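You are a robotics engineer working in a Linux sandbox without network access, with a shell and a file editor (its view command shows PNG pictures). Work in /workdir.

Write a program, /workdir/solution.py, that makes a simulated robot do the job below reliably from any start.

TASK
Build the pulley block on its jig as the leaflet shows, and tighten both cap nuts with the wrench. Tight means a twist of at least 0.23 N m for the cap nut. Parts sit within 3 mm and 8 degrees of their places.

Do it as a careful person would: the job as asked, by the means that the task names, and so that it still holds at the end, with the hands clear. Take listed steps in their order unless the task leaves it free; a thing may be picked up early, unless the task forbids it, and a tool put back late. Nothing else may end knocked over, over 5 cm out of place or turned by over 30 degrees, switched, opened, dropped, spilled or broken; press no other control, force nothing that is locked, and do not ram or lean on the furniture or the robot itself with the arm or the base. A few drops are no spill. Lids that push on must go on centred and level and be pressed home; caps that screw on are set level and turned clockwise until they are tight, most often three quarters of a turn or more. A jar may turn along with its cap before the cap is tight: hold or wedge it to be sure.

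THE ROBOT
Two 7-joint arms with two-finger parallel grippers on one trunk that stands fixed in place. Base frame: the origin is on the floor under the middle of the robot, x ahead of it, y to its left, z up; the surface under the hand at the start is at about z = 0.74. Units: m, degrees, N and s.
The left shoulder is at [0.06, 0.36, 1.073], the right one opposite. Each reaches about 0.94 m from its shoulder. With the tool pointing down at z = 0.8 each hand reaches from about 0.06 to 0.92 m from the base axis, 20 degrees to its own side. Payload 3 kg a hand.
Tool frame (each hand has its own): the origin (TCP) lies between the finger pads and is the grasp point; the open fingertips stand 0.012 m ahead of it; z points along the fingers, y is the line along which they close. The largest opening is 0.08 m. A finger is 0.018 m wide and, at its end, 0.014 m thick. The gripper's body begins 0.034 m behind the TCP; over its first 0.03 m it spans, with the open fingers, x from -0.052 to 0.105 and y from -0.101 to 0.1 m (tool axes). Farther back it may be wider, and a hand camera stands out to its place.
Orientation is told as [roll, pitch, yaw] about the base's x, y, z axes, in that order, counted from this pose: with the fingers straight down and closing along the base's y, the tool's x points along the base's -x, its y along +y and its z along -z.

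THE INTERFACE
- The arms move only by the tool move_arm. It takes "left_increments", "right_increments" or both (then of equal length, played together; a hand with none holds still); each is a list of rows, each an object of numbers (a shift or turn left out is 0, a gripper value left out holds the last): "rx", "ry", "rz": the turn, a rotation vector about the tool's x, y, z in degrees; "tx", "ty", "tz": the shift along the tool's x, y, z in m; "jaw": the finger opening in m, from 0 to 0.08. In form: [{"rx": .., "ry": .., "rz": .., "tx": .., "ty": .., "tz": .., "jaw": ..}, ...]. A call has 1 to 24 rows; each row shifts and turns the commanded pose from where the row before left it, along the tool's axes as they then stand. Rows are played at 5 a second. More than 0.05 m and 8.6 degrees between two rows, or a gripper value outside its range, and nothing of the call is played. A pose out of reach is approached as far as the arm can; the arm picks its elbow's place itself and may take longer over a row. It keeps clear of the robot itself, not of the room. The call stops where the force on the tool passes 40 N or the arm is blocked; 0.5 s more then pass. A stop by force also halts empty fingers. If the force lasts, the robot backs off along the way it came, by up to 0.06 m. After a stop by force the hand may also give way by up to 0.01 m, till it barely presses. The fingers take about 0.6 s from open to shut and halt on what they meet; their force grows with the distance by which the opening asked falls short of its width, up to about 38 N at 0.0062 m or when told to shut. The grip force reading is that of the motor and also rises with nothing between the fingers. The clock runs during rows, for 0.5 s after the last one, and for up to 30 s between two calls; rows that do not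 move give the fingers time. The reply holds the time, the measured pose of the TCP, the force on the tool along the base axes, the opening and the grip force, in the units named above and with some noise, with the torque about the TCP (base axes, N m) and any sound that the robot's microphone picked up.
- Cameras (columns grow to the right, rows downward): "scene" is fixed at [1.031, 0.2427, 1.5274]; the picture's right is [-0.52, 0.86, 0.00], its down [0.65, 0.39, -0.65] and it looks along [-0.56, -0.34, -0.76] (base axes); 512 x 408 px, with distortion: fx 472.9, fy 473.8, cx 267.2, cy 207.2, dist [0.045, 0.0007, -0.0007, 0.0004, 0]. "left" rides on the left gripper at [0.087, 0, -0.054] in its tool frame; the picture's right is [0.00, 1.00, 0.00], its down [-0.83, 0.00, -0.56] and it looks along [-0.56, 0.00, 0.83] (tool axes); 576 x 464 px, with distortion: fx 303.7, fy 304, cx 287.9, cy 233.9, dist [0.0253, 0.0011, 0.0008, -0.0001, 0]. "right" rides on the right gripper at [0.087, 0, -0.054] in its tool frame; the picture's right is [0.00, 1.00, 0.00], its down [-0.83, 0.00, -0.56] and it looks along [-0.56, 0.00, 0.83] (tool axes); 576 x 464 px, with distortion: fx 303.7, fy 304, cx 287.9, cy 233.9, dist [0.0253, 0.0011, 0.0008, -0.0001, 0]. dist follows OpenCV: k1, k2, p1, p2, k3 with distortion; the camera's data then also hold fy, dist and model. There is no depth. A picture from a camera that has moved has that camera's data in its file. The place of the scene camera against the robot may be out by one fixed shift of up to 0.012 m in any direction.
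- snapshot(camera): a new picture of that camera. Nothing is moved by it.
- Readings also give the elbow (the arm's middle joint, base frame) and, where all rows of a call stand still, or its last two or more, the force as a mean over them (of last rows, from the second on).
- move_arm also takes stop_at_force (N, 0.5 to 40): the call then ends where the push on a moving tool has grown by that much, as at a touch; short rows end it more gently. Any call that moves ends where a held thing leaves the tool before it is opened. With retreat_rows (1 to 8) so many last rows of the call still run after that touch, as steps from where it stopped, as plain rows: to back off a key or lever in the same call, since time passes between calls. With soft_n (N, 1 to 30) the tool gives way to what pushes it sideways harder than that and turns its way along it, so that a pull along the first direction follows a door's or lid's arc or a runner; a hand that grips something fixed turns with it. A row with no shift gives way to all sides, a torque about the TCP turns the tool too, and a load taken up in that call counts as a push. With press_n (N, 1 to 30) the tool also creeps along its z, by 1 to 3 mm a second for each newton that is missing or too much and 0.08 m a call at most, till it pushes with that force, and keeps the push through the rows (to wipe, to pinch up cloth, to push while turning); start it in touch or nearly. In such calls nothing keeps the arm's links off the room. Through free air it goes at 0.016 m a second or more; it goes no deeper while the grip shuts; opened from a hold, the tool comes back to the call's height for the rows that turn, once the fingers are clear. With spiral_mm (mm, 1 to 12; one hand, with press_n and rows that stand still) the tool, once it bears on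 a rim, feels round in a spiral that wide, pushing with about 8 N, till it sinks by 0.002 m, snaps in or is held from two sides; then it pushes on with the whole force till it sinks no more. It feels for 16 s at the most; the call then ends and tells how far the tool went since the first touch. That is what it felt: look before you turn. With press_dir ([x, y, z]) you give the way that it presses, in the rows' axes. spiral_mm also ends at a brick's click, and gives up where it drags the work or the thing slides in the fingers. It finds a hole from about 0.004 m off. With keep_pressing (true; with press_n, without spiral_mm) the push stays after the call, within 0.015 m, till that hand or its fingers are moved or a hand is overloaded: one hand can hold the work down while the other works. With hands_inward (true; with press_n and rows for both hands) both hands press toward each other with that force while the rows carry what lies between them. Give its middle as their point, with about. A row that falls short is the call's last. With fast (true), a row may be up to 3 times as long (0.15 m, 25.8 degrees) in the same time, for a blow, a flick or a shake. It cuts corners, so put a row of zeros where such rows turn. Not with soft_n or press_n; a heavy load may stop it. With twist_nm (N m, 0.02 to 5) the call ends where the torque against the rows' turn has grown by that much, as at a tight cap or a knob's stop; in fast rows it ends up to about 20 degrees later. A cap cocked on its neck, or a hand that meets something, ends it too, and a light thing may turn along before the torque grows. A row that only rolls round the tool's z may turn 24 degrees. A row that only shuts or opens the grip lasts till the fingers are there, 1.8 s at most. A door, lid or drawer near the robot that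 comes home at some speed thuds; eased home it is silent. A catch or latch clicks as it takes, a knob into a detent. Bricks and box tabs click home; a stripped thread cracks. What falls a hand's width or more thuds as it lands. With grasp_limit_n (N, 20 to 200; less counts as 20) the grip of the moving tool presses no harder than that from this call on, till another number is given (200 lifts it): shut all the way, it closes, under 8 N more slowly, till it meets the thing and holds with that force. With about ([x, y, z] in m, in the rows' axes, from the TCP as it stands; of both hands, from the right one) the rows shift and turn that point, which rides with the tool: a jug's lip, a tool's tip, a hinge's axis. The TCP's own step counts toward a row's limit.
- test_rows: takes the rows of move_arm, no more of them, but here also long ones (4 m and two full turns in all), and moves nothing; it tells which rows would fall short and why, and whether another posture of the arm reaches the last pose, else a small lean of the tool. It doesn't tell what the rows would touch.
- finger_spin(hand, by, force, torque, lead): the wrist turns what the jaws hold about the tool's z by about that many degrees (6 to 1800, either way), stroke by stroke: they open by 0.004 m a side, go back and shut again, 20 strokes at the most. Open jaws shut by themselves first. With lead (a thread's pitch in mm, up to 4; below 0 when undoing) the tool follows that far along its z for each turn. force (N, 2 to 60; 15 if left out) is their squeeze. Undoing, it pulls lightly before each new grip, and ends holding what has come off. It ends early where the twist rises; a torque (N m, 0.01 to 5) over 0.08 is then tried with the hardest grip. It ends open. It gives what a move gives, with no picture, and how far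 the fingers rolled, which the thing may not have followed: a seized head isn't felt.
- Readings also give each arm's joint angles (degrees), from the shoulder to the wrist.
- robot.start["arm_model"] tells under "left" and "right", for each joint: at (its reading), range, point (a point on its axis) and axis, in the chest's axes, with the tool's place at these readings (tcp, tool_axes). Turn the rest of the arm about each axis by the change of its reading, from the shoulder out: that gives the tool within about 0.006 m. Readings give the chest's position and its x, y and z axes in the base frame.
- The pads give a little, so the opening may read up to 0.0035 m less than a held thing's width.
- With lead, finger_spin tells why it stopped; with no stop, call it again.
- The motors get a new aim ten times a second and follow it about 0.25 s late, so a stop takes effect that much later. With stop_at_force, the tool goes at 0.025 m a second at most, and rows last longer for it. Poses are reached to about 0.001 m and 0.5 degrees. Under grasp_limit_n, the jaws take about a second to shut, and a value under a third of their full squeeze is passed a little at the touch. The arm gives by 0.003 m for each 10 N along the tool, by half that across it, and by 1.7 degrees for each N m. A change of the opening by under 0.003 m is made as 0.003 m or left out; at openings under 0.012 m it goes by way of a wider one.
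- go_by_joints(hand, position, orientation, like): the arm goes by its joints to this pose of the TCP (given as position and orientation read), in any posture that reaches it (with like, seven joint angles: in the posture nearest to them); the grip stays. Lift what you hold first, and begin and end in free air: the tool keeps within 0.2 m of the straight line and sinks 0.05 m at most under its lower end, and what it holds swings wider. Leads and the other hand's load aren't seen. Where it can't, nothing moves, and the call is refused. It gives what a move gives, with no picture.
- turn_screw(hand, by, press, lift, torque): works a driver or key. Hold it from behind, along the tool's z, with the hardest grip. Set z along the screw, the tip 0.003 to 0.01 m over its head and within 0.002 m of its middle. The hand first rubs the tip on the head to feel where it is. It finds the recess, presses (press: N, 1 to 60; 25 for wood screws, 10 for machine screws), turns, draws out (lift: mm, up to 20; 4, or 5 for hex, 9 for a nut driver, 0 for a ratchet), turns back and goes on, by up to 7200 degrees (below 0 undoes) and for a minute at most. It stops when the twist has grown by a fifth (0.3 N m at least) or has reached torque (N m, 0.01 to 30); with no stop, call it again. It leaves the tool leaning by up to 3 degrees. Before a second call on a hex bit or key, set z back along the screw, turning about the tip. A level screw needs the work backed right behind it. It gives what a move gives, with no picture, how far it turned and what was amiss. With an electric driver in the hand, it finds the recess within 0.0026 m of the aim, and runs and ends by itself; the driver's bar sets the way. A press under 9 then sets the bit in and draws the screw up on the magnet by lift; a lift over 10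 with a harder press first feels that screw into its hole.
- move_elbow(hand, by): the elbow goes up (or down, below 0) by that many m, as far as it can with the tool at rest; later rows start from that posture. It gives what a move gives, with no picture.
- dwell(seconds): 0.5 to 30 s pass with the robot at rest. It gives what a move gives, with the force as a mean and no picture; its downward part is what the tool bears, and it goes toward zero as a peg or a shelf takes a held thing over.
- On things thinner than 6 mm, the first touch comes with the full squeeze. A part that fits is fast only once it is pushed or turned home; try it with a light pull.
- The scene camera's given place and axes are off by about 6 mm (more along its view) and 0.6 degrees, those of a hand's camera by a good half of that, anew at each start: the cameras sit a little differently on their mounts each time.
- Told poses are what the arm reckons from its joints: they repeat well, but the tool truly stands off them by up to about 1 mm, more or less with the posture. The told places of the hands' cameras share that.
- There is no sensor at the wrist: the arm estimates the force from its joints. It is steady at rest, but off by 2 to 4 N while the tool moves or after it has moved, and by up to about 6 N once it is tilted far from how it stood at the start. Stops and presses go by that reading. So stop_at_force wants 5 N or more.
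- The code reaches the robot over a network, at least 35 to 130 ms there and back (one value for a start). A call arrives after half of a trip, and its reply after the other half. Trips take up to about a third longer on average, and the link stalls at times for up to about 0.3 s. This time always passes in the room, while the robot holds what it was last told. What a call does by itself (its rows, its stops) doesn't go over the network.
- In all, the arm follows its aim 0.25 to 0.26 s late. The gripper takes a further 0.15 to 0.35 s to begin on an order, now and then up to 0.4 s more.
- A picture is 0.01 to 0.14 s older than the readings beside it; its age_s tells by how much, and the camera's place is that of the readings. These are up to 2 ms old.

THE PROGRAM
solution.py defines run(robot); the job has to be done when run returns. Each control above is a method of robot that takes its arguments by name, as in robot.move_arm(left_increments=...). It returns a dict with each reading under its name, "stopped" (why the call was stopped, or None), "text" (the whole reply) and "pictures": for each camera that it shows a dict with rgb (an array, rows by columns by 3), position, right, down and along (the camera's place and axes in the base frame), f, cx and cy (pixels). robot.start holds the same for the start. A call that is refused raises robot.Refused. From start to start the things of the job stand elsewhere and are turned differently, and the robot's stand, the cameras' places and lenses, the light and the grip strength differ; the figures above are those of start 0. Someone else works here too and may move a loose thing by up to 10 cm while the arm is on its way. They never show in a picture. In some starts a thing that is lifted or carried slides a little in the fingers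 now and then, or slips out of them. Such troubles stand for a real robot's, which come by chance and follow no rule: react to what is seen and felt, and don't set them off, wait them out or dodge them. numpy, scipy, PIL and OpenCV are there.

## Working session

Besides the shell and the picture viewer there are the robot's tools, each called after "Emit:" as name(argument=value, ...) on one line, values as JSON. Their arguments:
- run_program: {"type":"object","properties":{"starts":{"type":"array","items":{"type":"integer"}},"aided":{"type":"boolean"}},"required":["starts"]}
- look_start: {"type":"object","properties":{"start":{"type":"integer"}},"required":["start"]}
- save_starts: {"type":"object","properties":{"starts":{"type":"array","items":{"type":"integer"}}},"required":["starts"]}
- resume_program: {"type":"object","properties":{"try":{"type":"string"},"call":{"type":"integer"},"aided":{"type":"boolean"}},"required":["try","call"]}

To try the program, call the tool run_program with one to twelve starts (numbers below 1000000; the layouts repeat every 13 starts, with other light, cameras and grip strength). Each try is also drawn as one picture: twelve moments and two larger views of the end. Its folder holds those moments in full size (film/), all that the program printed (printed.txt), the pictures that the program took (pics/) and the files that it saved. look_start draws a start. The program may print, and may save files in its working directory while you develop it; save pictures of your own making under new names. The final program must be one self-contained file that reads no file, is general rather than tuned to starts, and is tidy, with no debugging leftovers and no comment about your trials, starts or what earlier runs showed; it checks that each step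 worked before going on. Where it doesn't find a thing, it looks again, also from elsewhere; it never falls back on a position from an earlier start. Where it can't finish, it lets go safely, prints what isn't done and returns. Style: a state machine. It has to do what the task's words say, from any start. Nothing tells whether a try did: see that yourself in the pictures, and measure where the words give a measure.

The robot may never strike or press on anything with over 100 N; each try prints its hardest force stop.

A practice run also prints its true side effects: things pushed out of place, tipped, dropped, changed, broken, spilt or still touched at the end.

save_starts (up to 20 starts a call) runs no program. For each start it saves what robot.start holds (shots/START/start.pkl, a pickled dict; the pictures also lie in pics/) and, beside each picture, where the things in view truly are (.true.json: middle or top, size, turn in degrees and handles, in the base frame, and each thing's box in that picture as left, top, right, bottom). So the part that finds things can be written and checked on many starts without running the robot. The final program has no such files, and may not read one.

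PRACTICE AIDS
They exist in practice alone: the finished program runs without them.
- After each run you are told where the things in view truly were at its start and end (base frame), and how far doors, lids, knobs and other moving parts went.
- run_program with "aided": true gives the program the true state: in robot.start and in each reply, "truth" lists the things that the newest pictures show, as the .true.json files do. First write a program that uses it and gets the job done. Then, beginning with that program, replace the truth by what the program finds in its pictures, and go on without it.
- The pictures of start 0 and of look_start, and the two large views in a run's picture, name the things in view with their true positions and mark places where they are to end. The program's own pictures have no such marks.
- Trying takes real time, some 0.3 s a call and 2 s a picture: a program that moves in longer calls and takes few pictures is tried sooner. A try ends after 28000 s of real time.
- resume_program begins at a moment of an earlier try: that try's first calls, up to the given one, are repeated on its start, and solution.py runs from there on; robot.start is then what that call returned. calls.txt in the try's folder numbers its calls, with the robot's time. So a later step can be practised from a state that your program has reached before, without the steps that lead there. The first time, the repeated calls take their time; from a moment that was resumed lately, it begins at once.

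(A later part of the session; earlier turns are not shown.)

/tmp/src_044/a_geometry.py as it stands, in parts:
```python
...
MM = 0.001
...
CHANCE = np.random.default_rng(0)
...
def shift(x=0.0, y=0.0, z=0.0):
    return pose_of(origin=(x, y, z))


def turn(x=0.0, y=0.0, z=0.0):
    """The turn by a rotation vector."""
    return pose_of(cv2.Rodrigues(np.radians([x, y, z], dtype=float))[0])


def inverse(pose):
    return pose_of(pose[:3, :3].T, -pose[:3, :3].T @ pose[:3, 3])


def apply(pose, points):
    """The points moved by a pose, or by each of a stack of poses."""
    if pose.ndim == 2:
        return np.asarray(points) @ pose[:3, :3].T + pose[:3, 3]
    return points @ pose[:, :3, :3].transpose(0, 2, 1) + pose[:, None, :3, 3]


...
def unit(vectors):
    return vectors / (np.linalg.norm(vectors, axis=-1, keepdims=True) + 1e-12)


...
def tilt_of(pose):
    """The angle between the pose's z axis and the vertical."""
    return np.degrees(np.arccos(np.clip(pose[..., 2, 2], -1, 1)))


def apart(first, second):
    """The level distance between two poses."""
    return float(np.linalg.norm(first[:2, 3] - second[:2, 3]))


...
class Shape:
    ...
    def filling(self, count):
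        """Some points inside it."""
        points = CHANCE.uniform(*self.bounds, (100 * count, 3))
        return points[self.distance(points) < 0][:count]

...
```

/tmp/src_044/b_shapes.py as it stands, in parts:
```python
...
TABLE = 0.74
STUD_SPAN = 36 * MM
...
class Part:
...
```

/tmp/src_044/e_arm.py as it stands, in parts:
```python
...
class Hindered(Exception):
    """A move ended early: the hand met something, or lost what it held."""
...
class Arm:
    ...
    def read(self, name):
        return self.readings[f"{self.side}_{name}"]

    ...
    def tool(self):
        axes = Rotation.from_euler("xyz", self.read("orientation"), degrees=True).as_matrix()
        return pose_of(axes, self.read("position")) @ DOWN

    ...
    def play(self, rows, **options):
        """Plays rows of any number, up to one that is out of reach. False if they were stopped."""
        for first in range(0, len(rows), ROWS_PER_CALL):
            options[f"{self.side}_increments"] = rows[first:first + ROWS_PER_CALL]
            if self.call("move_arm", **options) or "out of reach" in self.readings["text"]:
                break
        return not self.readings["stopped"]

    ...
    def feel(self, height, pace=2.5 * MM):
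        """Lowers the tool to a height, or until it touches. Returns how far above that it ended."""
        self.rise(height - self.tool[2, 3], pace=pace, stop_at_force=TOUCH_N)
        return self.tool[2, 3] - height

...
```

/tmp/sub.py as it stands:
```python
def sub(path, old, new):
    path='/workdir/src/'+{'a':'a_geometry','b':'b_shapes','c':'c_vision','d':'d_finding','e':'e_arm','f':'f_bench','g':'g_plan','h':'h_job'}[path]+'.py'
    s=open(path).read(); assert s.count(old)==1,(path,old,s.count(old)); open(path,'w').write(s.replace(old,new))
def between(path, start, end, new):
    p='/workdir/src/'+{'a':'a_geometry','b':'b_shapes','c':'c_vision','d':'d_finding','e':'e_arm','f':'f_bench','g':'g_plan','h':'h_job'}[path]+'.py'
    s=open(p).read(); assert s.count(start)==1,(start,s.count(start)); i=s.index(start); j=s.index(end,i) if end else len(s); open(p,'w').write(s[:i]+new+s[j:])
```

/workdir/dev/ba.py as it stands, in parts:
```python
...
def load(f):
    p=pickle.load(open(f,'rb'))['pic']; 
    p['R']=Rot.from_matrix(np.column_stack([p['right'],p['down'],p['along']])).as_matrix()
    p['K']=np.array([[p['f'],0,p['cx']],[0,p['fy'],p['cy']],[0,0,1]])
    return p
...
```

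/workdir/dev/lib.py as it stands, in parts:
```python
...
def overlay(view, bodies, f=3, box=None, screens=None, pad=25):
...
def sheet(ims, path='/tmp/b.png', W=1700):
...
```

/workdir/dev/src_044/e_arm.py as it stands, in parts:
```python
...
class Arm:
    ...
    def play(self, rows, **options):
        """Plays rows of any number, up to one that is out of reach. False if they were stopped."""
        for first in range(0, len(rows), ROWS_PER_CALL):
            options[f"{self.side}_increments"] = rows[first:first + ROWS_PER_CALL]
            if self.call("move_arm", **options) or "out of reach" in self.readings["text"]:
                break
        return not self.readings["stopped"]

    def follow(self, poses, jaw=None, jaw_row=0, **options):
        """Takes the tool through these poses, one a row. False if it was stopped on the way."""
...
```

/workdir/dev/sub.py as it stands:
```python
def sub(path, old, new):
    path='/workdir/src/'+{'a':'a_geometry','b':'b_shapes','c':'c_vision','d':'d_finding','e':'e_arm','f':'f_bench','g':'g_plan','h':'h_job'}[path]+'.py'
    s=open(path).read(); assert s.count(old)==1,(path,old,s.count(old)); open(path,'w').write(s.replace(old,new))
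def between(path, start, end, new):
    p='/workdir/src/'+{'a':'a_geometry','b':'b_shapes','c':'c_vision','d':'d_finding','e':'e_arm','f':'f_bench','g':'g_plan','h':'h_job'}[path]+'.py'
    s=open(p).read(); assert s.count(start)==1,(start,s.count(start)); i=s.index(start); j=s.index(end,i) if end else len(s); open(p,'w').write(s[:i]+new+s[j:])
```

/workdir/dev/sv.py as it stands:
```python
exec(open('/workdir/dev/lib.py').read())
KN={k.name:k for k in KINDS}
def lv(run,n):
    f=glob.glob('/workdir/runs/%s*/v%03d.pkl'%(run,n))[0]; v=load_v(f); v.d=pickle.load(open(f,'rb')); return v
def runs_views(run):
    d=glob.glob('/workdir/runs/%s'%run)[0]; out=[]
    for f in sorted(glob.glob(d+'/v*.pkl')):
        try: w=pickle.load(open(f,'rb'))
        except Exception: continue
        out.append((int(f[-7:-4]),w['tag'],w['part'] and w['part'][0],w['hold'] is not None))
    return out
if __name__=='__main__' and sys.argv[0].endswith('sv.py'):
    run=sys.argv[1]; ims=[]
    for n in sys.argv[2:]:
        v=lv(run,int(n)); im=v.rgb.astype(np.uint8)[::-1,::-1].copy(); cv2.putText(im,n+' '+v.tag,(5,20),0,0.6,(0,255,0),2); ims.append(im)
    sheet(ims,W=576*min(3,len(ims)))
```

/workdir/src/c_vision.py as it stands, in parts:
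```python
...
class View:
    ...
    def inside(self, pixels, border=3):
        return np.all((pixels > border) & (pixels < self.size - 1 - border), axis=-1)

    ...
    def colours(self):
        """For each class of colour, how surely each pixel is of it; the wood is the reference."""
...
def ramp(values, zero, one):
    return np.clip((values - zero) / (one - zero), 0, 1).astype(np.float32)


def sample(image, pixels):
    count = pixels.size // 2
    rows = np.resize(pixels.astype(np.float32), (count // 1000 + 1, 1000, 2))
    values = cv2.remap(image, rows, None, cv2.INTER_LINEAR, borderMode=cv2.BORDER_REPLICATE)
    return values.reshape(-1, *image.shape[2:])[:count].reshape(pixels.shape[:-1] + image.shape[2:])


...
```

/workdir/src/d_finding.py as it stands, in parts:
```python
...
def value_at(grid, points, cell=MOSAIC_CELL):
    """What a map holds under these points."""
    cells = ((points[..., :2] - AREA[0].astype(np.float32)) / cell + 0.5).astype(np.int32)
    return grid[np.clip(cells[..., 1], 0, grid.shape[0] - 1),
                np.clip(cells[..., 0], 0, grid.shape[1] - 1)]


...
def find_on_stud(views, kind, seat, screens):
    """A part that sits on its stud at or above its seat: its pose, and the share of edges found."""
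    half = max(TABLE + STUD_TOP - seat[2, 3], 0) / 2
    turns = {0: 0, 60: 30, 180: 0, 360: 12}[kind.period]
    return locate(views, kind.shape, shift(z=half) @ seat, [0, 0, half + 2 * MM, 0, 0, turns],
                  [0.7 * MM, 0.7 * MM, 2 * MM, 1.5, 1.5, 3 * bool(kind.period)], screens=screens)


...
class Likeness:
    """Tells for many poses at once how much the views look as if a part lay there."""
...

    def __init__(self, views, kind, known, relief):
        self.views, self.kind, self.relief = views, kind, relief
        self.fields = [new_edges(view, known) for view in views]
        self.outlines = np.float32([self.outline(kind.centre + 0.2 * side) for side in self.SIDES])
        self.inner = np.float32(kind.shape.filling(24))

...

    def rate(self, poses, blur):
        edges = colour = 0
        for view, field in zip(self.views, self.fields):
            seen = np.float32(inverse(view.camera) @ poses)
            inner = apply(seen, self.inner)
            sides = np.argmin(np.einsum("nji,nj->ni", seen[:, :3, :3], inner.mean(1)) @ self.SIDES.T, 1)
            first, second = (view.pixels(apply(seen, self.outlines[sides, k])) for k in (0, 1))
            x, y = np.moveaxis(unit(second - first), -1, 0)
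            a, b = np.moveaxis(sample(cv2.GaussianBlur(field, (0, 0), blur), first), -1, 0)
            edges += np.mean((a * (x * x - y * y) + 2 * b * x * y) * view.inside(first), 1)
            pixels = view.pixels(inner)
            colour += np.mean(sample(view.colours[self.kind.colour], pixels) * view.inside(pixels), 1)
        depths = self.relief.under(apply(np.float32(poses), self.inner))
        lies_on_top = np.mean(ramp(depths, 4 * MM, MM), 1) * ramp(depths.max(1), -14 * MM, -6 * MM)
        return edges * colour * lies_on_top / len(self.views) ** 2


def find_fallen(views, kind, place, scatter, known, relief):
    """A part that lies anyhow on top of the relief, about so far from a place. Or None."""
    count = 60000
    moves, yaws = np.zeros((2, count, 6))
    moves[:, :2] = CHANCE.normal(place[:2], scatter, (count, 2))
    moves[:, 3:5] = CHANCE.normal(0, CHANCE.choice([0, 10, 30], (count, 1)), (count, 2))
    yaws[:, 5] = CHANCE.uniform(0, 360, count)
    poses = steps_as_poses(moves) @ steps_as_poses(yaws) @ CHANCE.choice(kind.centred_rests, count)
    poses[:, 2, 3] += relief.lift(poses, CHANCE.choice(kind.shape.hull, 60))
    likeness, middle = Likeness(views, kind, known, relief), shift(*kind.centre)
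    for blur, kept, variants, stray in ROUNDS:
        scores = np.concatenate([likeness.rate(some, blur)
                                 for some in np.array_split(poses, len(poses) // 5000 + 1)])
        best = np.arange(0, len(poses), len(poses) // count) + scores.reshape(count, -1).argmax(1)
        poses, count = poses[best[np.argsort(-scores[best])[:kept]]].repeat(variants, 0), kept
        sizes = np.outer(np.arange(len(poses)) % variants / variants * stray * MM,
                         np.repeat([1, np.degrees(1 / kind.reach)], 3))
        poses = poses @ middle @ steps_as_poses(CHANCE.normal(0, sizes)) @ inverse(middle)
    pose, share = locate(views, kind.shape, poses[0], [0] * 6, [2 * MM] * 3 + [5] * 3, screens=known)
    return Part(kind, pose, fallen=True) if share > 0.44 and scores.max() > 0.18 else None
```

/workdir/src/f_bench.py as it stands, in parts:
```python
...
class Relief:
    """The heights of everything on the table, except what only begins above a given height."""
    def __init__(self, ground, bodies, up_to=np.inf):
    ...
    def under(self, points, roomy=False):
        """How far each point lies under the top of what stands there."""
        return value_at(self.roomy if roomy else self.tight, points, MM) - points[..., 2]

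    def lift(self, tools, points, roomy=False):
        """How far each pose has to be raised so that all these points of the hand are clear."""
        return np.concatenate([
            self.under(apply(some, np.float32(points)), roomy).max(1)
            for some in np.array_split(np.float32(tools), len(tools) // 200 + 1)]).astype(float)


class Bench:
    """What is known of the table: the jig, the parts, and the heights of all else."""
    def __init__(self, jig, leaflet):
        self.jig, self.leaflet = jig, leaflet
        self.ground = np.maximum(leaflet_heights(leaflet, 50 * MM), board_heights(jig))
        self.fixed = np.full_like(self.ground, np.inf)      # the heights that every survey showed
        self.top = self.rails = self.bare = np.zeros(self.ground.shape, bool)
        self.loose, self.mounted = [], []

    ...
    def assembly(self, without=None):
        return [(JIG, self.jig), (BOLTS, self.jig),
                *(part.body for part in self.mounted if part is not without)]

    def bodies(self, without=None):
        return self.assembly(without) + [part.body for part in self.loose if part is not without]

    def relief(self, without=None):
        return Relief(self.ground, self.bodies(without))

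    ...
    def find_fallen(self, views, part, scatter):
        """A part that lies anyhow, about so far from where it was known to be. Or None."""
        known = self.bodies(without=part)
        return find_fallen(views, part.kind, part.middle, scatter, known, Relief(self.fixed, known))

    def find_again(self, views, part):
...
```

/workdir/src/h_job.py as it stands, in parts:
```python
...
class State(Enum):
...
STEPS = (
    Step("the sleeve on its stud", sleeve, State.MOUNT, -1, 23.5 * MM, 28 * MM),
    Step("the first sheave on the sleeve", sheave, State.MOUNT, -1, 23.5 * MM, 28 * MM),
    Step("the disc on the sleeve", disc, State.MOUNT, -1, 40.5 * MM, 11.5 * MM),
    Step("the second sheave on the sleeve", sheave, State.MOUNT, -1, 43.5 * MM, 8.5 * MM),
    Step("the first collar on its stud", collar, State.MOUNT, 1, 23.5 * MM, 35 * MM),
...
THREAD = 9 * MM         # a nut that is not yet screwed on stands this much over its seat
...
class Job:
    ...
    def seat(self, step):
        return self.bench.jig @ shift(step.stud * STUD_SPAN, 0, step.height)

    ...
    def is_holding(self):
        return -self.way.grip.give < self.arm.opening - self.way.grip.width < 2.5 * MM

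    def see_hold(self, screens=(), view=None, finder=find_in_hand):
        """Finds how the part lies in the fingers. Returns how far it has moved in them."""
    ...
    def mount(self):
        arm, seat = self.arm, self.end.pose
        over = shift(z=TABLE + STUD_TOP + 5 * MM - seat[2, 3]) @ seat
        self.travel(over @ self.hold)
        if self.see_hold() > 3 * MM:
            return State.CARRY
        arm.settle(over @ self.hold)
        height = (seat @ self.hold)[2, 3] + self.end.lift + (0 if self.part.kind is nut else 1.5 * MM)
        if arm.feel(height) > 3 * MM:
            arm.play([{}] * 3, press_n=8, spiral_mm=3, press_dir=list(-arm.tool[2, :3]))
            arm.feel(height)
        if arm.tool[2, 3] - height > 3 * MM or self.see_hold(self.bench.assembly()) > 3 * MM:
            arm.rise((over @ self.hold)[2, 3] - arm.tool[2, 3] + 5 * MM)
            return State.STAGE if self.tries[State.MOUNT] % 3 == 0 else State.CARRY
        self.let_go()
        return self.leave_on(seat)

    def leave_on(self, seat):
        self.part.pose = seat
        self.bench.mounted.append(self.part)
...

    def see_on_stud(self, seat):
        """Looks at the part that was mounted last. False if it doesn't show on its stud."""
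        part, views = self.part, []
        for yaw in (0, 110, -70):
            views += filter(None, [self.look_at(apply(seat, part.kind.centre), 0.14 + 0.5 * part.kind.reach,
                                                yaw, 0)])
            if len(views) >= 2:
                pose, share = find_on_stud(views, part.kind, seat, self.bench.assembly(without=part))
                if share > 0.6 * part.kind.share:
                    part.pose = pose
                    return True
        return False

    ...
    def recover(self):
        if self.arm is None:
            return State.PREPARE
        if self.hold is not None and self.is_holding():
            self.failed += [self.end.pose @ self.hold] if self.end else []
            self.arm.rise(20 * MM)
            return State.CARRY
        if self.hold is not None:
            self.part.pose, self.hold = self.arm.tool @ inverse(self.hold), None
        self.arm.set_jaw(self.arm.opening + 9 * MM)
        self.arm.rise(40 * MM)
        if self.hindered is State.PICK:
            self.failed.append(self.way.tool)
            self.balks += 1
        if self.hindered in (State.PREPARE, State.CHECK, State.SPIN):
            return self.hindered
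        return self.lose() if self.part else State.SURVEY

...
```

```bash
cd /workdir; grep -n "def apart" -A4 src/a_geometry.py; cat > /tmp/fp.py <<'E'
exec(open('/workdir/dev/sv.py').read())
import os
runs=[os.path.basename(d) for p in ('041*','042*','043*') for d in sorted(glob.glob('/workdir/runs/'+p))][int(sys.argv[1])::2]
for run in runs:
    L=runs_views(run); groups={}
    for n,tag,part,h in L:
        if tag=='check': groups.setdefault(len(pickle.load(open('/workdir/runs/%s/v%03d.pkl'%(run,n),'rb'))['mounted']),[]).append(n)
    out=[]
    for k,ns in groups.items():
        if k>=10: continue
        views=[lv(run,n) for n in ns[-2:]]; d=views[-1].d
        b=Bench(d['jig'],d['jig']); b.mounted=[Part(KN[n],p) for n,p in d['mounted']]
        st=STEPS[k]; seat=d['jig']@shift(st.stud*STUD_SPAN,0,st.height+THREAD*(st.kind is nut))
        pose,sh=find_on_stud(views,st.kind,seat,b.assembly())
        out.append('%s %.2f/%.0f'%(st.kind.name[-4:],sh/st.kind.share,(pose[2,3]-seat[2,3])*1e3))
    print(run,*out,sep=' | ',flush=True)
E
(python3 /tmp/fp.py 0 > /tmp/fp0.txt 2>&1 & python3 /tmp/fp.py 1 > /tmp/fp1.txt 2>&1; wait); cat /tmp/fp0.txt /tmp/fp1.txt
for k in sleeve sheave disc collar hook "cheek plate" "cap nut"; do echo -n "$k: "; grep -h -A1 "^CHECK $k" runs/04[1-3]*/log.txt runs/039*/log.txt | grep "^   stud" | sed 's/.* sh \([0-9.]*\).*/\1/' | sort -n | head -6 | tr '\n' ' '; echo; done
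```

```text
106:def apart(first, second):
107-    """The level distance between two poses."""
108-    return float(np.linalg.norm(first[:2, 3] - second[:2, 3]))
109-
110-
041_start46 | eave 0.45/-4 | disc 1.37/-3 | eave 0.54/-3 | llar 0.30/31 | hook 0.32/-1 | llar 0.43/6 | late 0.42/-1 |  nut 0.60/-4 |  nut 0.38/-0
041_start48 | eave 0.48/-4 | disc 1.44/-3 | eave 0.56/-2 | llar 0.38/54 | hook 0.37/-3 | llar 0.48/6 | late 0.39/3 |  nut 0.65/-4 |  nut 0.49/1
041_start50 | eave 0.39/-3 | disc 1.54/-3 | eave 0.61/-3 | llar 0.30/31 | hook 0.36/41 | llar 0.54/-4 | late 0.55/9 |  nut 0.76/-3 |  nut 0.36/5
042_start52 | eave 0.36/-4 | disc 1.44/-3 | eave 0.53/-2 | llar 0.30/57 | hook 0.40/37 | llar 0.50/6 | late 0.56/-2 |  nut 0.62/0 |  nut 0.42/-3
042_start66 | eave 0.48/-3 | disc 1.43/-3 | eave 0.55/-3 | llar 0.33/36 | hook 0.38/37 | llar 0.53/12 | late 0.56/1 |  nut 0.60/1 |  nut 0.39/0
043_start58 | eave 0.39/-2 | disc 1.58/-3 | eave 0.53/-5 | llar 0.39/31 | hook 0.34/-1 | llar 0.51/7 | late 0.39/-0 |  nut 0.53/-3 |  nut 0.49/-4
043_start69 | eave 0.31/0 | disc 1.54/-3 | eave 0.62/-2 | llar 0.31/49 | hook 0.40/41 | llar 0.54/24 | late 0.46/-0 |  nut 0.82/-3 |  nut 0.40/3
043_start75 | eave 0.43/-4 | disc 1.56/-3 | eave 0.58/-3 | llar 0.32/38 | hook 0.34/-2 | llar 0.51/-4 | late 0.53/-3 |  nut 0.58/2 |  nut 0.35/-0
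041_start47 | eave 0.47/-5 | disc 1.46/-3 | eave 0.47/-3 | llar 0.29/36 | hook 0.34/-2 | llar 0.48/7 | late 0.58/-1 |  nut 0.57/0 |  nut 0.33/-2
041_start49 | eave 0.36/-3 | disc 1.51/-3 | eave 0.54/-3 | llar 0.33/34 | hook 0.34/46 | llar 0.49/6 | late 0.40/10 |  nut 0.51/0 |  nut 0.44/-2
042_start51 | eave 0.39/-3 | disc 1.54/-4 | eave 0.53/-3 | llar 0.32/31 | hook 0.30/-2 | llar 0.42/5 | late 0.38/-1 |  nut 0.54/3 |  nut 0.36/-3
042_start57 | eave 0.48/-4 | disc 1.62/-3 | eave 0.52/-3 | llar 0.27/45 | hook 0.42/37 | llar 0.52/6 | late 0.61/-3 |  nut 0.65/-3 |  nut 0.43/-2
042_start68 | eave 0.42/-4 | disc 1.54/-3 | eave 0.50/-3 | llar 0.35/36 | hook 0.35/-2 | llar 0.51/7 | late 0.44/16 |  nut 0.62/-5 |  nut 0.44/-4
043_start67 | eave 0.38/-3 | disc 1.55/-3 | eave 0.52/-3 | llar 0.32/46 | hook 0.29/-2 | llar 0.53/6 | late 0.43/17 |  nut 0.57/1 |  nut 0.44/-0
043_start72 | eave 0.43/-5 | disc 1.45/-4 | eave 0.51/-4 | llar 0.29/31 | hook 0.31/-3 | llar 0.44/5 | late 0.56/-2 |  nut 0.58/1 |  nut 0.35/1
sleeve: 0.64 0.65 0.65 0.66 0.66 0.67 
sheave: 0.67 0.68 0.69 0.69 0.69 0.7 
disc: 0.64 0.68 0.68 0.69 0.69 0.7 
collar: 0.54 0.56 0.58 0.58 0.58 0.59 
hook: 0.63 0.63 0.65 0.67 0.67 0.67 
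cheek plate: 0.73 0.76 0.77 0.77 0.79 0.81 
cap nut: 0.51 0.59 0.61 0.62 0.62 0.62 
```

```bash
cd /workdir; grep -h "^   stud" runs/04[1-7]*/log.txt runs/03[5-9]*/log.txt | sed 's/.* sh \([0-9.]*\).*/\1/' | sort -n | head -20 | tr '\n' ' '; echo; grep -B1 "^   stud.* sh 0.[0-4]" runs/04[1-7]*/log.txt runs/03[0-9]*/log.txt | cut -c1-200 | head -50
```

```text
0.51 0.54 0.55 0.56 0.56 0.58 0.58 0.58 0.59 0.59 0.59 0.59 0.59 0.59 0.6 0.6 0.6 0.6 0.61 0.61 
```

```bash
cd /workdir; cat > /tmp/e1.py <<'E'
exec(open('/workdir/dev/sub.py').read())
sub('e','''                break
        return not self.readings["stopped"]
''','''                break
        if "left the tool" in str(self.readings["stopped"]):
            raise Hindered(self.readings["stopped"])
        return not self.readings["stopped"]
''')
sub('h','''        if arm.feel(height) > 3 * MM:
            arm.play(''','''        if arm.feel(height) > 3 * MM and self.is_holding():
            arm.play(''')
sub('h','''        if arm.tool[2, 3] - height > 3 * MM or self.see_hold(self.bench.assembly()) > 3 * MM:''',
'''        if self.see_hold(self.bench.assembly()) > 3 * MM or arm.tool[2, 3] - height > 3 * MM:''')
sub('h','''                if share > 0.6 * part.kind.share:''','''                if share > 0.88 * part.kind.share and pose[2, 3] > seat[2, 3] - 1.8 * MM:''')
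sub('h','''        if self.hindered in (State.PREPARE, State.CHECK, State.SPIN):''',
'''        if self.hindered is State.MOUNT and apart(self.part.pose, self.end.pose) < 8 * MM:
            return self.leave_on(self.end.pose)
        if self.hindered in (State.PREPARE, State.CHECK, State.SPIN):''')
E
python3 /tmp/e1.py; grep -n "" runs/047_start43/log.txt | sed -n '/LETGO collar/,+40p' | cut -c1-210 | head -50;  grep -n "" runs/047_start50/log.txt | sed -n '/LETGO collar/,+40p' | cut -c1-210 | head -40; ls runs/047_start43/c*.pkl runs/047_start50/c*.pkl
```

```text
143:LETGO collar [-5.83 42.92  0.  ] (823.1 -104.1 59.4 y164.8 t179.7)
144:RECOVER collar call 374 t1042 v119
145:SEARCH  call 376 t1046 v119
146:   fallen v122 ('(822.0 -104.2 8.3 y109.9 t3.6)', 'true[1, 0, 0] y84.0 t0')
147:INSPECT collar call 384 t1062 v123
148:   seen v125 []
149:   fallen v125 ('(821.9 -104.0 8.1 y150.3 t4.2)', 'true[1, 0, 0] y84.0 t0')
150:   plan None 
151:DRAG collar call 391 t1093 v126
152:   drag (821.9 -104.0 8.1 y150.3 t4.2) ('right', '(827.7 -94.3 32.1 y-173.7 t172.5)', array([ 0., 30.,  0.]))
153:      ! 394 move_arm ['stop_at_force'] stopped in row 8 (right hand): touch
154:   feel short 5.01 (828.7 -93.8 33.1 y-173.9 t172.6) [-0.1  0.7  1.6]
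155:SEARCH  call 396 t1134 v126
156:   fallen v129 ('(823.0 -75.0 8.3 y19.6 t3.5)', 'true[1, 0, 0] y84.0 t0')
157:INSPECT collar call 404 t1150 v130
158:   seen v132 []
159:   fallen v132 None
160:SURVEY  call 412 t1183 v133
161:   loose [('late', 615, -410), ('hook', 759, -424), ('llar', 641, -191), (' nut', 745, 162), (' nut', 639, 147)]
162:   cpu 52.28 MB 514
163:SEARCH  call 429 t1227 v141
164:   fallen v144 ('(902.9 -204.9 37.9 y-50.5 t47.3)', 'true[-83, 131, -28] y84.0 t0')
165:INSPECT collar call 437 t1273 v145
166:   seen v147 []
167:   fallen v147 None
168:SURVEY  call 444 t1306 v148
169:   loose [('late', 615, -410), ('ench', 838, -365), ('hook', 759, -424), ('llar', 640, -190), (' nut', 639, 147), (' nut', 745, 162)]
170:   cpu 48.65 MB 515
171:SEARCH  call 460 t1344 v156
172:   fallen v159 None
173:SURVEY  call 468 t1392 v160
174:   loose [('late', 615, -410), ('ench', 838, -366), ('hook', 759, -424), ('llar', 640, -190), (' nut', 639, 147), (' nut', 744, 162)]
175:   cpu 57.03 MB 515
176:SEARCH  call 484 t1435 v168
177:   fallen v171 None
178:SURVEY  call 492 t1483 v172
179:   loose [('late', 615, -410), ('ench', 839, -365), ('hook', 759, -424), ('llar', 641, -191), (' nut', 640, 147), (' nut', 745, 162)]
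180:   cpu 57.01 MB 515
181:SEARCH  call 509 t1527 v180
182:   fallen v183 ('(823.0 -75.1 8.1 y11.0 t2.8)', 'true[1, 0, 0] y84.0 t0')
183:INSPECT collar call 517 t1574 v184
132:LETGO collar [ 8.62 39.32  0.  ] (819.6 -119.3 85.9 y179.5 t179.8)
133:RECOVER collar call 337 t899 v105
134:SEARCH  call 339 t903 v105
135:   fallen v108 ('(888.8 -131.4 9.8 y-15.7 t90.7)', 'true[0, 1, 0] y-15.0 t90')
136:INSPECT collar call 347 t920 v109
137:   seen v111 []
138:   fallen v111 ('(885.5 -142.4 10.0 y164.3 t90.7)', 'true[0, 1, 0] y-15.0 t90')
139:   plan None 
140:DRAG collar call 354 t951 v112
141:   drag (885.5 -142.4 10.0 y164.3 t90.7) ('right', '(887.5 -133.2 35.6 y-38.7 t153.0)', array([-45.  , -77.94,   0.  ]))
142:      ! 356 move_arm ['stop_at_force'] stopped in row 9 (right hand): touch
143:   feel short 5.56 (887.8 -133.0 37.2 y-38.4 t153.2) [-0.1  0.9 -0.4]
144:SURVEY  call 358 t984 v112
145:   loose [('late', 615, -410), ('ench', 838, -366), ('hook', 717, -373), ('llar', 719, 124), (' nut', 560, -481), (' nut', 560, -206)]
146:   cpu 52.69 MB 510
147:SEARCH  call 374 t1015 v120
148:   fallen v123 None
149:SURVEY  call 382 t1064 v124
150:   loose [('late', 615, -410), ('ench', 838, -366), ('hook', 717, -373), ('llar', 719, 124), (' nut', 560, -206), (' nut', 679, 287)]
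151:   cpu 48.25 MB 513
152:SEARCH  call 399 t1111 v132
153:   fallen v135 None
154:SURVEY  call 407 t1158 v136
155:   loose [('late', 615, -410), ('ench', 839, -366), ('hook', 717, -373), ('llar', 719, 124), (' nut', 560, -206), (' nut', 560, -481)]
156:   cpu 51.61 MB 516
157:SEARCH  call 424 t1201 v144
158:   fallen v147 ('(887.8 -156.5 10.6 y-4.8 t96.2)', 'true[0, -1, 0] y-5.0 t90')
159:INSPECT collar call 432 t1249 v148
160:   seen v150 []
161:   fallen v150 ('(888.0 -157.2 9.9 y173.1 t90.7)', 'true[0, 0, 0] y-5.0 t90')
162:   plan ('right', '(884.4 -163.0 19.5 y0.0 t142.5)', np.float64(8.0), False) 
163:PICK collar call 439 t1281 v151
164:   refine v151 [-0.86  0.03  1.13] [-0.08 -1.1  -0.02] sh 0.66 true[0, 0, -1] y-5.0 t90
165:   feel short -0.19 (884.1 -162.9 18.8 y-0.1 t142.5) [-0.1  1.  -0.6]
166:   hand v152 [  4.91 -21.84  -4.03] mid [ 5.7  -0.37 -5.61] sh 0.65 w 11.5 true[-1, 1, -7] y0.0 t90
167:STAGE collar call 449 t1307 v153
168:STAGE collar call 449 t1307 v153
169:STAGE collar call 449 t1307 v153
170:STAGE collar call 449 t1307 v153
171:STAGE collar call 449 t1307 v153
runs/047_start43/c0041.pkl
runs/047_start43/c0057.pkl
runs/047_start43/c0086.pkl
runs/047_start43/c0111.pkl
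runs/047_start43/c0146.pkl
runs/047_start43/c0179.pkl
runs/047_start43/c0211.pkl
runs/047_start43/c0241.pkl
runs/047_start43/c0270.pkl
runs/047_start43/c0299.pkl
runs/047_start43/c0328.pkl
runs/047_start43/c0355.pkl
runs/047_start43/c0384.pkl
runs/047_start43/c0404.pkl
runs/047_start43/c0437.pkl
runs/047_start43/c0517.pkl
runs/047_start43/c0550.pkl
runs/047_start43/c0582.pkl
runs/047_start43/c0640.pkl
runs/047_start43/c0664.pkl
runs/047_start43/c0695.pkl
runs/047_start43/c0727.pkl
runs/047_start43/c0747.pkl
runs/047_start43/c0767.pkl
runs/047_start43/c0804.pkl
runs/047_start43/c0837.pkl
runs/047_start43/c0909.pkl
runs/047_start43/c0963.pkl
runs/047_start43/c1118.pkl
runs/047_start43/c1153.pkl
runs/047_start43/c1175.pkl
runs/047_start43/c1191.pkl
runs/047_start50/c0041.pkl
runs/047_start50/c0069.pkl
runs/047_start50/c0100.pkl
runs/047_start50/c0128.pkl
runs/047_start50/c0160.pkl
runs/047_start50/c0188.pkl
runs/047_start50/c0217.pkl
runs/047_start50/c0252.pkl
runs/047_start50/c0283.pkl
runs/047_start50/c0318.pkl
runs/047_start50/c0347.pkl
runs/047_start50/c0432.pkl
```

```bash
cd /workdir; grep -c "fallen v" runs/*/log.txt | grep -v ":0"; ls runs/047_start43/v*.pkl | wc -l; python3 - <<'E'
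import pickle
w=pickle.load(open('/workdir/runs/047_start43/v132.pkl','rb')); print(w['truth'][:3]); print(w.keys())
E
ls dev; df -h /workdir | tail -1
```

```text
runs/029_start16/log.txt:12
runs/029_start23/log.txt:10
runs/030_start16/log.txt:5
runs/031_start28/log.txt:1
runs/031_start30/log.txt:2
runs/034_start29/log.txt:2
runs/039_start54/log.txt:2
runs/039_start55/log.txt:5
runs/041_start48/log.txt:2
runs/041_start49/log.txt:8
runs/042_start52/log.txt:2
runs/042_start66/log.txt:2
runs/045_start2005/log.txt:4
runs/046_start2005/log.txt:8
runs/047_start43/log.txt:48
runs/047_start45/log.txt:20
runs/047_start48/log.txt:19
runs/047_start50/log.txt:16
476
[{'name': 'long axle sleeve', 'centre': [0.78, -0.074, 0.782], 'size': [0.018, 0.017, 0.037], 'yaw': 88.0, 'tilt': 0, 'foot_top_z': [0.764, 0.801]}, {'name': 'nylon sheave', 'centre': [0.78, -0.074, 0.772], 'size': [0.056, 0.056, 0.017], 'yaw': 19.0, 'tilt': 0, 'foot_top_z': [0.764, 0.781]}, {'name': 'short collar', 'centre': [0.641, -0.191, 0.746], 'size': [0.022, 0.021, 0.012], 'yaw': -6.0, 'tilt': 0, 'foot_top_z': [0.74, 0.752]}]
dict_keys(['pic', 'camera', 'tool', 'opening', 'wood', 'tag', 'truth', 'hold', 'part', 'jig', 'mounted', 'loose'])
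ba.py
base.py
base2.py
bench0.pkl
bench1.pkl
bench10.pkl
bench11.pkl
bench12.pkl
bench2.pkl
bench3.pkl
bench4.pkl
bench5.pkl
bench6.pkl
bench7.pkl
bench8.pkl
bench9.pkl
dry.py
dry2.py
dry3.py
e1.py
e10.py
e11.py
e2.py
e3.py
e4.py
e5.py
e6.py
e7.py
e8.py
e9.py
fallen_test.py
hook.py
insp.py
jj.py
jn.py
lg.sh
lib.py
m0.py
m1.py
m2.py
m3.py
m4.py
m5.py
m6.py
m7.py
mk.sh
mkbench.py
mont.py
plan_test.py
res.py
rt.py
show.py
src_044
st.py
sub.py
surv2.py
survey_test.py
sv.py
swv.py
t1.py
t2.py
t3.py
t4.py
t5.py
t6.py
tones.py
x1.py
x2.py
x3.py
/dev/vda        252G   15G   67G  18% /
```

```bash
cd /workdir; cat > dev/fcases.py <<'E'
exec(open('/workdir/dev/sv.py').read())
import re,os
cases=[]
for d in sorted(glob.glob('/workdir/runs/0[34]*')):
    run=os.path.basename(d)
    if not os.path.exists(d+'/log.txt'): continue
    cs=sorted(glob.glob(d+'/c[0-9]*.pkl'))
    kind=None
    for l in open(d+'/log.txt'):
        m=re.match(r'([A-Z_]+) (.*?) ?call (\d+) t\d+ v(\d+)',l)
        if m:
            st,call,v0=m[1],int(m[3]),int(m[4])
            if m[2].strip(): kind=m[2].strip()
        m=re.match(r'   fallen v(\d+) (.*)',l)
        if m:
            ns=list(range(v0,int(m[1])+1))
            try: ws=[pickle.load(open(d+'/v%03d.pkl'%n,'rb')) for n in ns]
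            except Exception: continue
            c=[f for f in cs if int(f[-8:-4])<=call] or cs[:1]
            if not c or 'fixed' not in pickle.load(open(c[-1],'rb')): continue
            w=ws[-1]; K=KN[kind]
            known=[(n,p) for n,p in w['mounted']+w['loose'] if not (st=='INSPECT' and n==kind and np.allclose(p,w['part'][1]))]
            if st=='INSPECT': place=apply(w['part'][1],K.centre)
            else:
                cam=w['camera']; ax=cam[:3,:3]@turn(x=5)[:3,2]; place=cam[:3,3]+ax*(TABLE+0.03-cam[2,3])/ax[2]
            tr=[np.array(t['centre']) for x in ws for t in x['truth'] or [] if kind.split()[-1] in t['name']]
            tr=[t for t in tr if all(np.linalg.norm(apply(p,K.centre)-t)>0.012 for n,p in known if n==kind)]
            truth=tr[-1] if tr else None
            if ws[-1]['truth'] is None:
                q=re.match(r"\('\((\S+) (\S+) (\S+)",m[2])
                if not q: continue
                truth=('origin',np.array([float(q[1]),float(q[2]),float(q[3])+740])/1e3)
            cases.append(dict(run=run,ns=ns,kind=kind,st=st,place=place,known=known,jig=w['jig'],c=c[-1],truth=truth,was=m[2]))
pickle.dump(cases,open('/workdir/dev/fcases.pkl','wb'))
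for k,c in enumerate(cases): print(k,c['run'],c['st'][:3],c['kind'][-5:],c['ns'][-1],len(c['ns']),None if c['truth'] is None else int(1e3*np.linalg.norm((c['truth'][1] if isinstance(c['truth'],tuple) else c['truth'])[:2]-c['place'][:2])),re.sub(r".*true(\[.*?\]).*",r"\1",c['was'])[:18],end=' | ' if k%2==0 else '\n')
E
python3 dev/fcases.py
```

```text
Traceback (most recent call last):
  File "/workdir/dev/fcases.py", line 21, in <module>
    w=ws[-1]; K=KN[kind]
                ~~^^^^^^
KeyError: None
```

```bash
cd /workdir; sed -i "s/    kind=None/    kind='cheek plate'/" dev/fcases.py; python3 dev/fcases.py | sed 's/_start/s/g'
```

```text
0 030s16 INS plate 2 3 0 [1, 0, 1] | 1 030s16 SEA plate 6 4 65 [-1, 0, 0]
2 030s16 INS plate 9 3 0 [-1, 0, 0] | 3 030s16 SEA plate 13 4 29 [-1, 0, 1]
4 030s16 INS plate 16 3 0 [-1, 0, 0] | 5 031s28 SEA p nut 127 4 61 None
6 031s30 SEA rench 151 4 3 [1, 0, 0] | 7 031s30 INS rench 154 3 0 [1, 0, -1]
8 034s29 SEA ollar 25 4 3 [-1, 0, 0] | 9 034s29 INS ollar 70 3 0 [-1, 0, 0]
10 039s54 SEA heave 52 4 10 ('(753.7 -36.2 -0. | 11 039s54 INS heave 55 3 0 ('(753.5 -36.9 -0.
12 039s55 SEA ollar 174 4 52 ('(576.5 121.7 10. | 13 039s55 INS ollar 177 3 5 ('(576.7 121.3 9.1
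14 039s55 SEA ollar 193 4 56 ('(579.7 126.5 10. | 15 039s55 INS ollar 196 3 5 ('(579.5 126.4 9.6
16 041s48 SEA ollar 80 4 54 ('(719.7 -33.8 11. | 17 041s48 INS ollar 83 3 0 ('(719.1 -33.7 -0.
18 041s49 SEA heave 53 4 4 ('(763.9 75.3 5.7  | 19 041s49 INS heave 56 3 1 ('(763.7 75.3 6.0 
20 041s49 SEA heave 80 4 32 ('(627.6 75.7 -0.0 | 21 041s49 INS heave 83 3 0 ('(627.4 75.6 -0.2
22 041s49 SEA ollar 116 4 4 ('(815.0 99.0 0.4  | 23 041s49 INS ollar 119 3 0 ('(815.3 99.1 0.1 
24 041s49 SEA ollar 125 4 70 ('(807.8 99.0 0.5  | 25 041s49 INS ollar 128 3 0 ('(807.9 98.6 0.0 
26 042s52 SEA ollar 61 4 91 ('(521.9 -91.8 12. | 27 042s52 INS ollar 64 3 0 ('(521.5 -91.9 0.4
28 042s66 SEA hook 80 4 110 ('(545.2 -227.0 11 | 29 042s66 INS ollar 92 3 0 ('(545.2 -226.6 0.
30 045s2005 SEA plate 11 4 34 ('(580.0 -34.3 11. | 31 045s2005 INS plate 14 3 1 ('(579.8 -34.1 11.
32 045s2005 SEA plate 18 4 46 ('(579.9 -42.2 3.6 | 33 045s2005 INS plate 21 3 0 ('(579.8 -42.2 4.2
34 046s2005 SEA plate 11 4 32 ('(579.9 -34.1 11. | 35 046s2005 INS plate 14 3 0 ('(579.7 -34.1 11.
36 046s2005 SEA plate 18 4 80 ('(595.0 -53.6 2.6 | 37 046s2005 INS plate 21 3 0 ('(595.0 -53.4 3.3
38 046s2005 SEA plate 25 4 32 ('(595.4 -54.8 -1. | 39 046s2005 INS plate 28 3 0 ('(595.4 -54.9 -0.
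40 046s2005 SEA plate 51 4 85 ('(602.2 82.3 3.5  | 41 046s2005 INS plate 54 3 0 ('(602.0 82.0 4.1 
42 047s43 SEA leeve 33 4 41 [0, 0, 1] | 43 047s43 INS leeve 36 3 0 [0, 0, 1]
44 047s43 SEA heave 57 4 71 [0, 0, -1] | 45 047s43 INS heave 60 3 0 [0, 0, 0]
46 047s43 SEA disc 75 4 5 [-66, -7, -41] | 47 047s43 INS disc 78 3 65 [-69, -17, -44]
48 047s43 INS disc 82 3 70 [-75, -17, -25] | 49 047s43 SEA disc 86 4 89 [1, 0, 1]
50 047s43 INS disc 89 3 0 [1, 0, 1] | 51 047s43 SEA heave 104 4 27 [0, 0, 0]
52 047s43 INS heave 107 3 0 [0, 0, 0] | 53 047s43 SEA ollar 122 4 4 [1, 0, 0]
54 047s43 INS ollar 125 3 0 [1, 0, 0] | 55 047s43 SEA ollar 129 4 28 [1, 0, 0]
56 047s43 INS ollar 132 3 0 None | 57 047s43 SEA ollar 144 4 61 [-83, 131, -28]
58 047s43 INS ollar 147 3 154 None | 59 047s43 SEA ollar 159 4 26 None
60 047s43 SEA ollar 171 4 7 None | 61 047s43 SEA ollar 183 4 10 [1, 0, 0]
62 047s43 INS ollar 186 3 0 None | 63 047s43 SEA ollar 198 4 12 [1, 0, -1]
64 047s43 INS ollar 201 3 0 None | 65 047s43 SEA ollar 213 4 44 [1, 0, 0]
66 047s43 INS ollar 216 3 0 None | 67 047s43 SEA ollar 228 4 39 None
68 047s43 SEA ollar 240 4 10 [1, 0, 0] | 69 047s43 INS ollar 243 3 0 None
70 047s43 SEA hook 269 4 25 [0, -2, 0] | 71 047s43 INS hook 272 3 1 [0, -2, 0]
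72 047s43 SEA hook 276 4 46 [-1, -2, 0] | 73 047s43 INS hook 279 3 1 [-1, -2, 1]
74 047s43 SEA hook 283 4 111 [0, -2, 1] | 75 047s43 INS hook 286 3 1 [0, -2, 1]
76 047s43 SEA hook 298 4 None [-128, 66, -10] | 77 047s43 INS ollar 310 3 160 None
78 047s43 SEA ollar 322 4 86 None | 79 047s43 SEA ollar 334 4 68 None
80 047s43 SEA ollar 357 4 94 None | 81 047s43 SEA ollar 369 4 154 [-126, 66, -12]
82 047s43 INS ollar 372 3 160 None | 83 047s43 SEA ollar 384 4 98 None
84 047s43 SEA ollar 396 4 93 None | 85 047s43 SEA ollar 408 4 71 None
86 047s43 SEA ollar 420 4 84 None | 87 047s43 SEA ollar 432 4 92 None
88 047s43 SEA ollar 444 4 171 [-127, 36, -16] | 89 047s43 INS ollar 447 3 135 [-126, 52, -15]
90 047s45 SEA leeve 25 4 7 [0, 0, 1] | 91 047s45 INS leeve 39 3 0 [0, 1, 1]
92 047s45 SEA heave 65 4 20 [0, 0, 1] | 93 047s45 INS heave 68 3 0 [1, 0, 1]
94 047s45 SEA disc 83 4 7 [0, 0, 2] | 95 047s45 INS disc 86 3 0 [0, 0, 1]
96 047s45 SEA heave 101 4 59 [0, 1, 0] | 97 047s45 INS heave 104 3 0 [0, 0, 0]
98 047s45 SEA ollar 119 4 8 [0, 1, 0] | 99 047s45 INS ollar 122 3 0 [0, 1, 0]
100 047s45 SEA hook 137 4 14 [-1, 1, 1] | 101 047s45 INS hook 140 3 1 [-1, 1, 1]
102 047s45 SEA hook 144 4 51 [-1, 1, 1] | 103 047s45 INS hook 147 3 1 [-1, 1, 1]
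104 047s45 SEA ollar 174 4 14 [0, 0, 1] | 105 047s45 INS ollar 177 3 0 [0, 0, 1]
106 047s45 SEA plate 192 4 2 [0, 1, 1] | 107 047s45 INS plate 195 3 1 [0, 1, 1]
108 047s45 SEA plate 199 4 60 [0, 0, 0] | 109 047s45 INS plate 202 3 0 [0, 0, 0]
110 047s48 SEA heave 47 4 43 [0, 2, 0] | 111 047s48 INS heave 50 3 1 [0, 2, 0]
112 047s48 SEA disc 65 4 2 [0, 1, 0] | 113 047s48 INS disc 68 3 1 [0, 1, 0]
114 047s48 SEA disc 75 4 55 [10, 133, 8] | 115 047s48 INS disc 78 3 133 [8, 141, 15]
116 047s48 SEA disc 82 4 115 [30, 142, 0] | 117 047s48 INS disc 85 3 145 [28, 144, 8]
118 047s48 SEA disc 89 4 166 [30, 156, -11] | 119 047s48 INS disc 92 3 158 [26, 151, -11]
120 047s48 SEA disc 105 4 108 [-60, 142, -3] | 121 047s48 INS disc 108 3 153 [-66, 145, -11]
122 047s48 SEA disc 121 4 101 [-68, 136, 11] | 123 047s48 INS disc 124 3 152 [-70, 142, 0]
124 047s48 SEA disc 137 4 269 [-249, 150, -24] | 125 047s48 INS disc 140 3 290 [-258, 134, -5]
126 047s48 SEA disc 152 4 230 None | 127 047s48 SEA disc 164 4 243 [-281, 50, -10]
128 047s48 INS disc 167 3 285 [-283, 53, -1] | 129 047s50 SEA leeve 25 4 33 [0, 1, 1]
130 047s50 INS leeve 28 3 0 [0, 1, 1] | 131 047s50 SEA heave 43 4 None ('(869.6 -228.5 0.
132 047s50 INS heave 46 3 None ('(869.9 -228.6 -0 | 133 047s50 SEA disc 61 4 None ('(822.1 -122.2 14
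134 047s50 INS disc 64 3 None ('(823.0 -122.0 14 | 135 047s50 SEA disc 70 4 None ('(837.5 -121.8 5.
136 047s50 INS disc 73 3 None ('(837.6 -121.5 5. | 137 047s50 SEA heave 88 4 7 [0, 1, 1]
138 047s50 INS heave 91 3 0 [0, 1, 1] | 139 047s50 SEA ollar 108 4 70 [0, 1, 0]
140 047s50 INS ollar 111 3 0 [0, 1, 0] | 141 047s50 SEA ollar 123 4 137 None
142 047s50 SEA ollar 135 4 160 None | 143 047s50 SEA ollar 147 4 7 [0, -1, 0]
144 047s50 INS ollar 150 3 0 [0, 0, 0] | 
```

```bash
cd /workdir; cat > /tmp/e2.py <<'E'
exec(open('/workdir/dev/sub.py').read())
between('d','    def __init__(self, views, kind, known, relief):','        self.fields =','''    def __init__(self, views, kind, known, ground):
        self.views, self.kind, self.ground, self.relief = views, kind, ground, Relief(ground, known)
''')
between('d','    def rate(self, poses, blur):','    moves, yaws = np.zeros','''    def rate(self, poses, blur):
        points = apply(np.float32(poses), self.inner)
        edges = colour = sights = 0
        for view, field in zip(self.views, self.fields):
            seen = np.float32(inverse(view.camera) @ poses)
            inner = apply(seen, self.inner)
            pixels = view.pixels(inner)
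            in_sight = np.mean(view.inside(pixels[:, ::4])
                               & self.relief.in_sight(points[:, ::4], view.camera[:3, 3]), 1)
            sides = np.argmin(np.einsum("nji,nj->ni", seen[:, :3, :3], inner.mean(1)) @ self.SIDES.T, 1)
            first, second = (view.pixels(apply(seen, self.outlines[sides, k])) for k in (0, 1))
            x, y = np.moveaxis(unit(second - first), -1, 0)
            a, b = np.moveaxis(sample(cv2.GaussianBlur(field, (0, 0), blur), first), -1, 0)
            edges += np.mean((a * (x * x - y * y) + 2 * b * x * y) * view.inside(first), 1)
            colour += np.mean(sample(view.colours[self.kind.colour], pixels) * view.inside(pixels), 1) * (
                0.5 + in_sight / 2)
            sights += 0.5 + in_sight / 2
        depths = self.relief.under(points)
        lies_on_top = np.mean(ramp(depths, 4 * MM, MM), 1) * ramp(depths.max(1), -14 * MM, -6 * MM)
        off_leaflet = ramp(np.mean(value_at(self.ground, points) < 15 * MM, 1), 0.2, 0.5)
        return edges * colour * lies_on_top * off_leaflet / sights ** 2


def find_fallen(views, kind, place, scatter, known, ground):
    """A part that lies anyhow on the ground or on known bodies, about so far from a place. Or None."""
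    count = 60000
    likeness, middle = Likeness(views, kind, known, ground), shift(*kind.centre)
''')
sub('d','''    poses[:, 2, 3] += relief.lift(poses, CHANCE.choice(kind.shape.hull, 60))
    likeness, middle = Likeness(views, kind, known, relief), shift(*kind.centre)
''','''    poses[:, 2, 3] += likeness.relief.lift(poses, CHANCE.choice(kind.shape.hull, 60))
''')
sub('f','''        known = self.bodies(without=part)
        return find_fallen(views, part.kind, part.middle, scatter, known, Relief(self.fixed, known))
''','''        return find_fallen(views, part.kind, part.middle, scatter, self.bodies(without=part), self.fixed)
''')
sub('f','''    def lift(self, tools, points, roomy=False):''','''    def in_sight(self, points, eye, beyond=10 * MM):
        """Whether the view from each point to an eye above is free, from so far off the point on."""
        way = unit(np.float32(eye) - points)
        return np.all([self.under(points + way * (beyond + k * 12 * MM)) < 0 for k in range(5)], axis=0)

    def lift(self, tools, points, roomy=False):''')
E
mkdir -p dev/src_047; cp src/*.py dev/src_047/; python3 /tmp/e2.py
cat > dev/feval.py <<'E'
import sys,glob
old=sys.argv[1]=='old'
exec(open('/workdir/dev/sv.py').read())
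if old:
    for f in ('d_finding','f_bench'): exec(open('/workdir/dev/src_047/%s.py'%f).read())
cases=pickle.load(open('/workdir/dev/fcases.pkl','rb'))
for k in (28,76): cases[k]['kind']='collar'
cases[76]['truth']=cases[77]['truth']
import re
for k in range(131,137): cases[k]['truth']=('origin',(np.array([float(x) for x in re.match(r"\('\((\S+) (\S+) (\S+)",cases[k]['was']).groups()])+[0,0,740])/1e3)
_rate=Likeness.rate; last={}
def r(self,p,b):
    s=_rate(self,p,b); last['score']=s.max(); return s
Likeness.rate=r
_loc=locate
def locate(*a,**k):
    o=_loc(*a,**k); last['pose'],last['share']=o; return o
ids=eval(sys.argv[3])
for k in list(ids)[int(sys.argv[2])::2]:
    c=cases[k]; K=KN[c['kind']]; views=[lv(c['run'],n) for n in c['ns']]
    b=Bench(c['jig'],c['jig']); b.loose=[Part(KN[n],p) for n,p in c['known']]; b.fixed=pickle.load(open(c['c'],'rb'))['fixed']
    t=time.time(); p=b.find_fallen(views,Part(K,shift(*(c['place']-K.centre))),0.06 if c['st']=='SEARCH' else 0.005)
    tr=c['truth']; e=(last['pose'][:3,3]-tr[1]) if isinstance(tr,tuple) else apply(last['pose'],K.centre)-tr
    print(k,c['st'][:3],c['kind'][-4:],'e%d'%(np.linalg.norm(e[:2])*1e3),'%.2f %.2f'%(last['score'],last['share']),'Y' if p else 'n','%ds'%(time.time()-t),flush=True)
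E
cat > dev/feval.sh <<'E'
export OMP_NUM_THREADS=1 OPENBLAS_NUM_THREADS=1
python3 /workdir/dev/feval.py $1 0 "$2" > /tmp/fe0.txt 2>&1 & python3 /workdir/dev/feval.py $1 1 "$2" > /tmp/fe1.txt 2>&1; wait
cat /tmp/fe0.txt /tmp/fe1.txt | sort -n > /tmp/fe_$1.txt
E
bash dev/feval.sh new "[5,46,56,57,59,60,62,67,78,79,114,115,141,142]"; paste -d'|' - - - < /tmp/fe_new.txt
```

```text
5 SEA  nut e0 0.18 0.55 Y 13s|46 SEA disc e67 0.40 0.53 Y 14s|56 INS llar e1 0.05 0.51 n 7s
57 SEA llar e0 0.23 0.70 Y 15s|59 SEA llar e0 0.21 0.60 Y 14s|60 SEA llar e0 0.24 0.61 Y 15s
62 INS llar e6 0.09 0.44 n 9s|67 SEA llar e0 0.24 0.58 Y 15s|78 SEA llar e0 0.17 0.73 n 11s
79 SEA llar e140 0.16 0.54 n 15s|114 SEA disc e142 0.33 0.54 Y 13s|115 INS disc e141 0.33 0.54 Y 10s
141 SEA llar e0 0.23 0.57 Y 14s|142 SEA llar e0 0.24 0.54 Y 14s|
```

```bash
cd /workdir; cat > dev/fshow.py <<'E'
exec(open('/workdir/dev/sv.py').read())
cases=pickle.load(open('/workdir/dev/fcases.pkl','rb')); ims=[]
for k in eval(sys.argv[1]):
    c=cases[k]; K=KN[c['kind']]; views=[lv(c['run'],n) for n in c['ns']]; s=pickle.load(open(c['c'],'rb'))
    b=Bench(c['jig'],c['jig']); b.loose=[Part(KN[n],p) for n,p in c['known']]; b.fixed=s['fixed']
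    p=b.find_fallen(views,Part(K,shift(*(c['place']-K.centre))),0.06 if c['st']=='SEARCH' else 0.005)
    if p is None: continue
    pts=apply(p.pose,K.shape.filling(24))
    print(k,np.round(apply(inverse(s['leaflet']),p.middle)*1e3),round(tilt_of(p.pose)),np.sort(np.round(value_at(b.fixed,pts)*1e3)))
    ims+=[cv2.resize(overlay(v,[p.body],f=1,box=(0,0,576,464)),None,fx=.73,fy=.73) for v in views]
sheet(ims)
E
python3 dev/fshow.py "[46,114]"
```

```text
46 [44. -2. 47.] 48 [ 0.  0.  0.  0.  0.  0.  0.  0.  0.  0.  0.  0.  0. 11. 12. 12. 19. 19. 19. 23. 25. 29. 32. 33.]
114 [-57.  -4.  45.] 72 [ 0.  0.  0.  0.  0.  0.  0.  0.  0.  0.  0.  0.  0.  7.  7.  8.  9.  9. 10. 11. 14. 14. 14. 16.]
```

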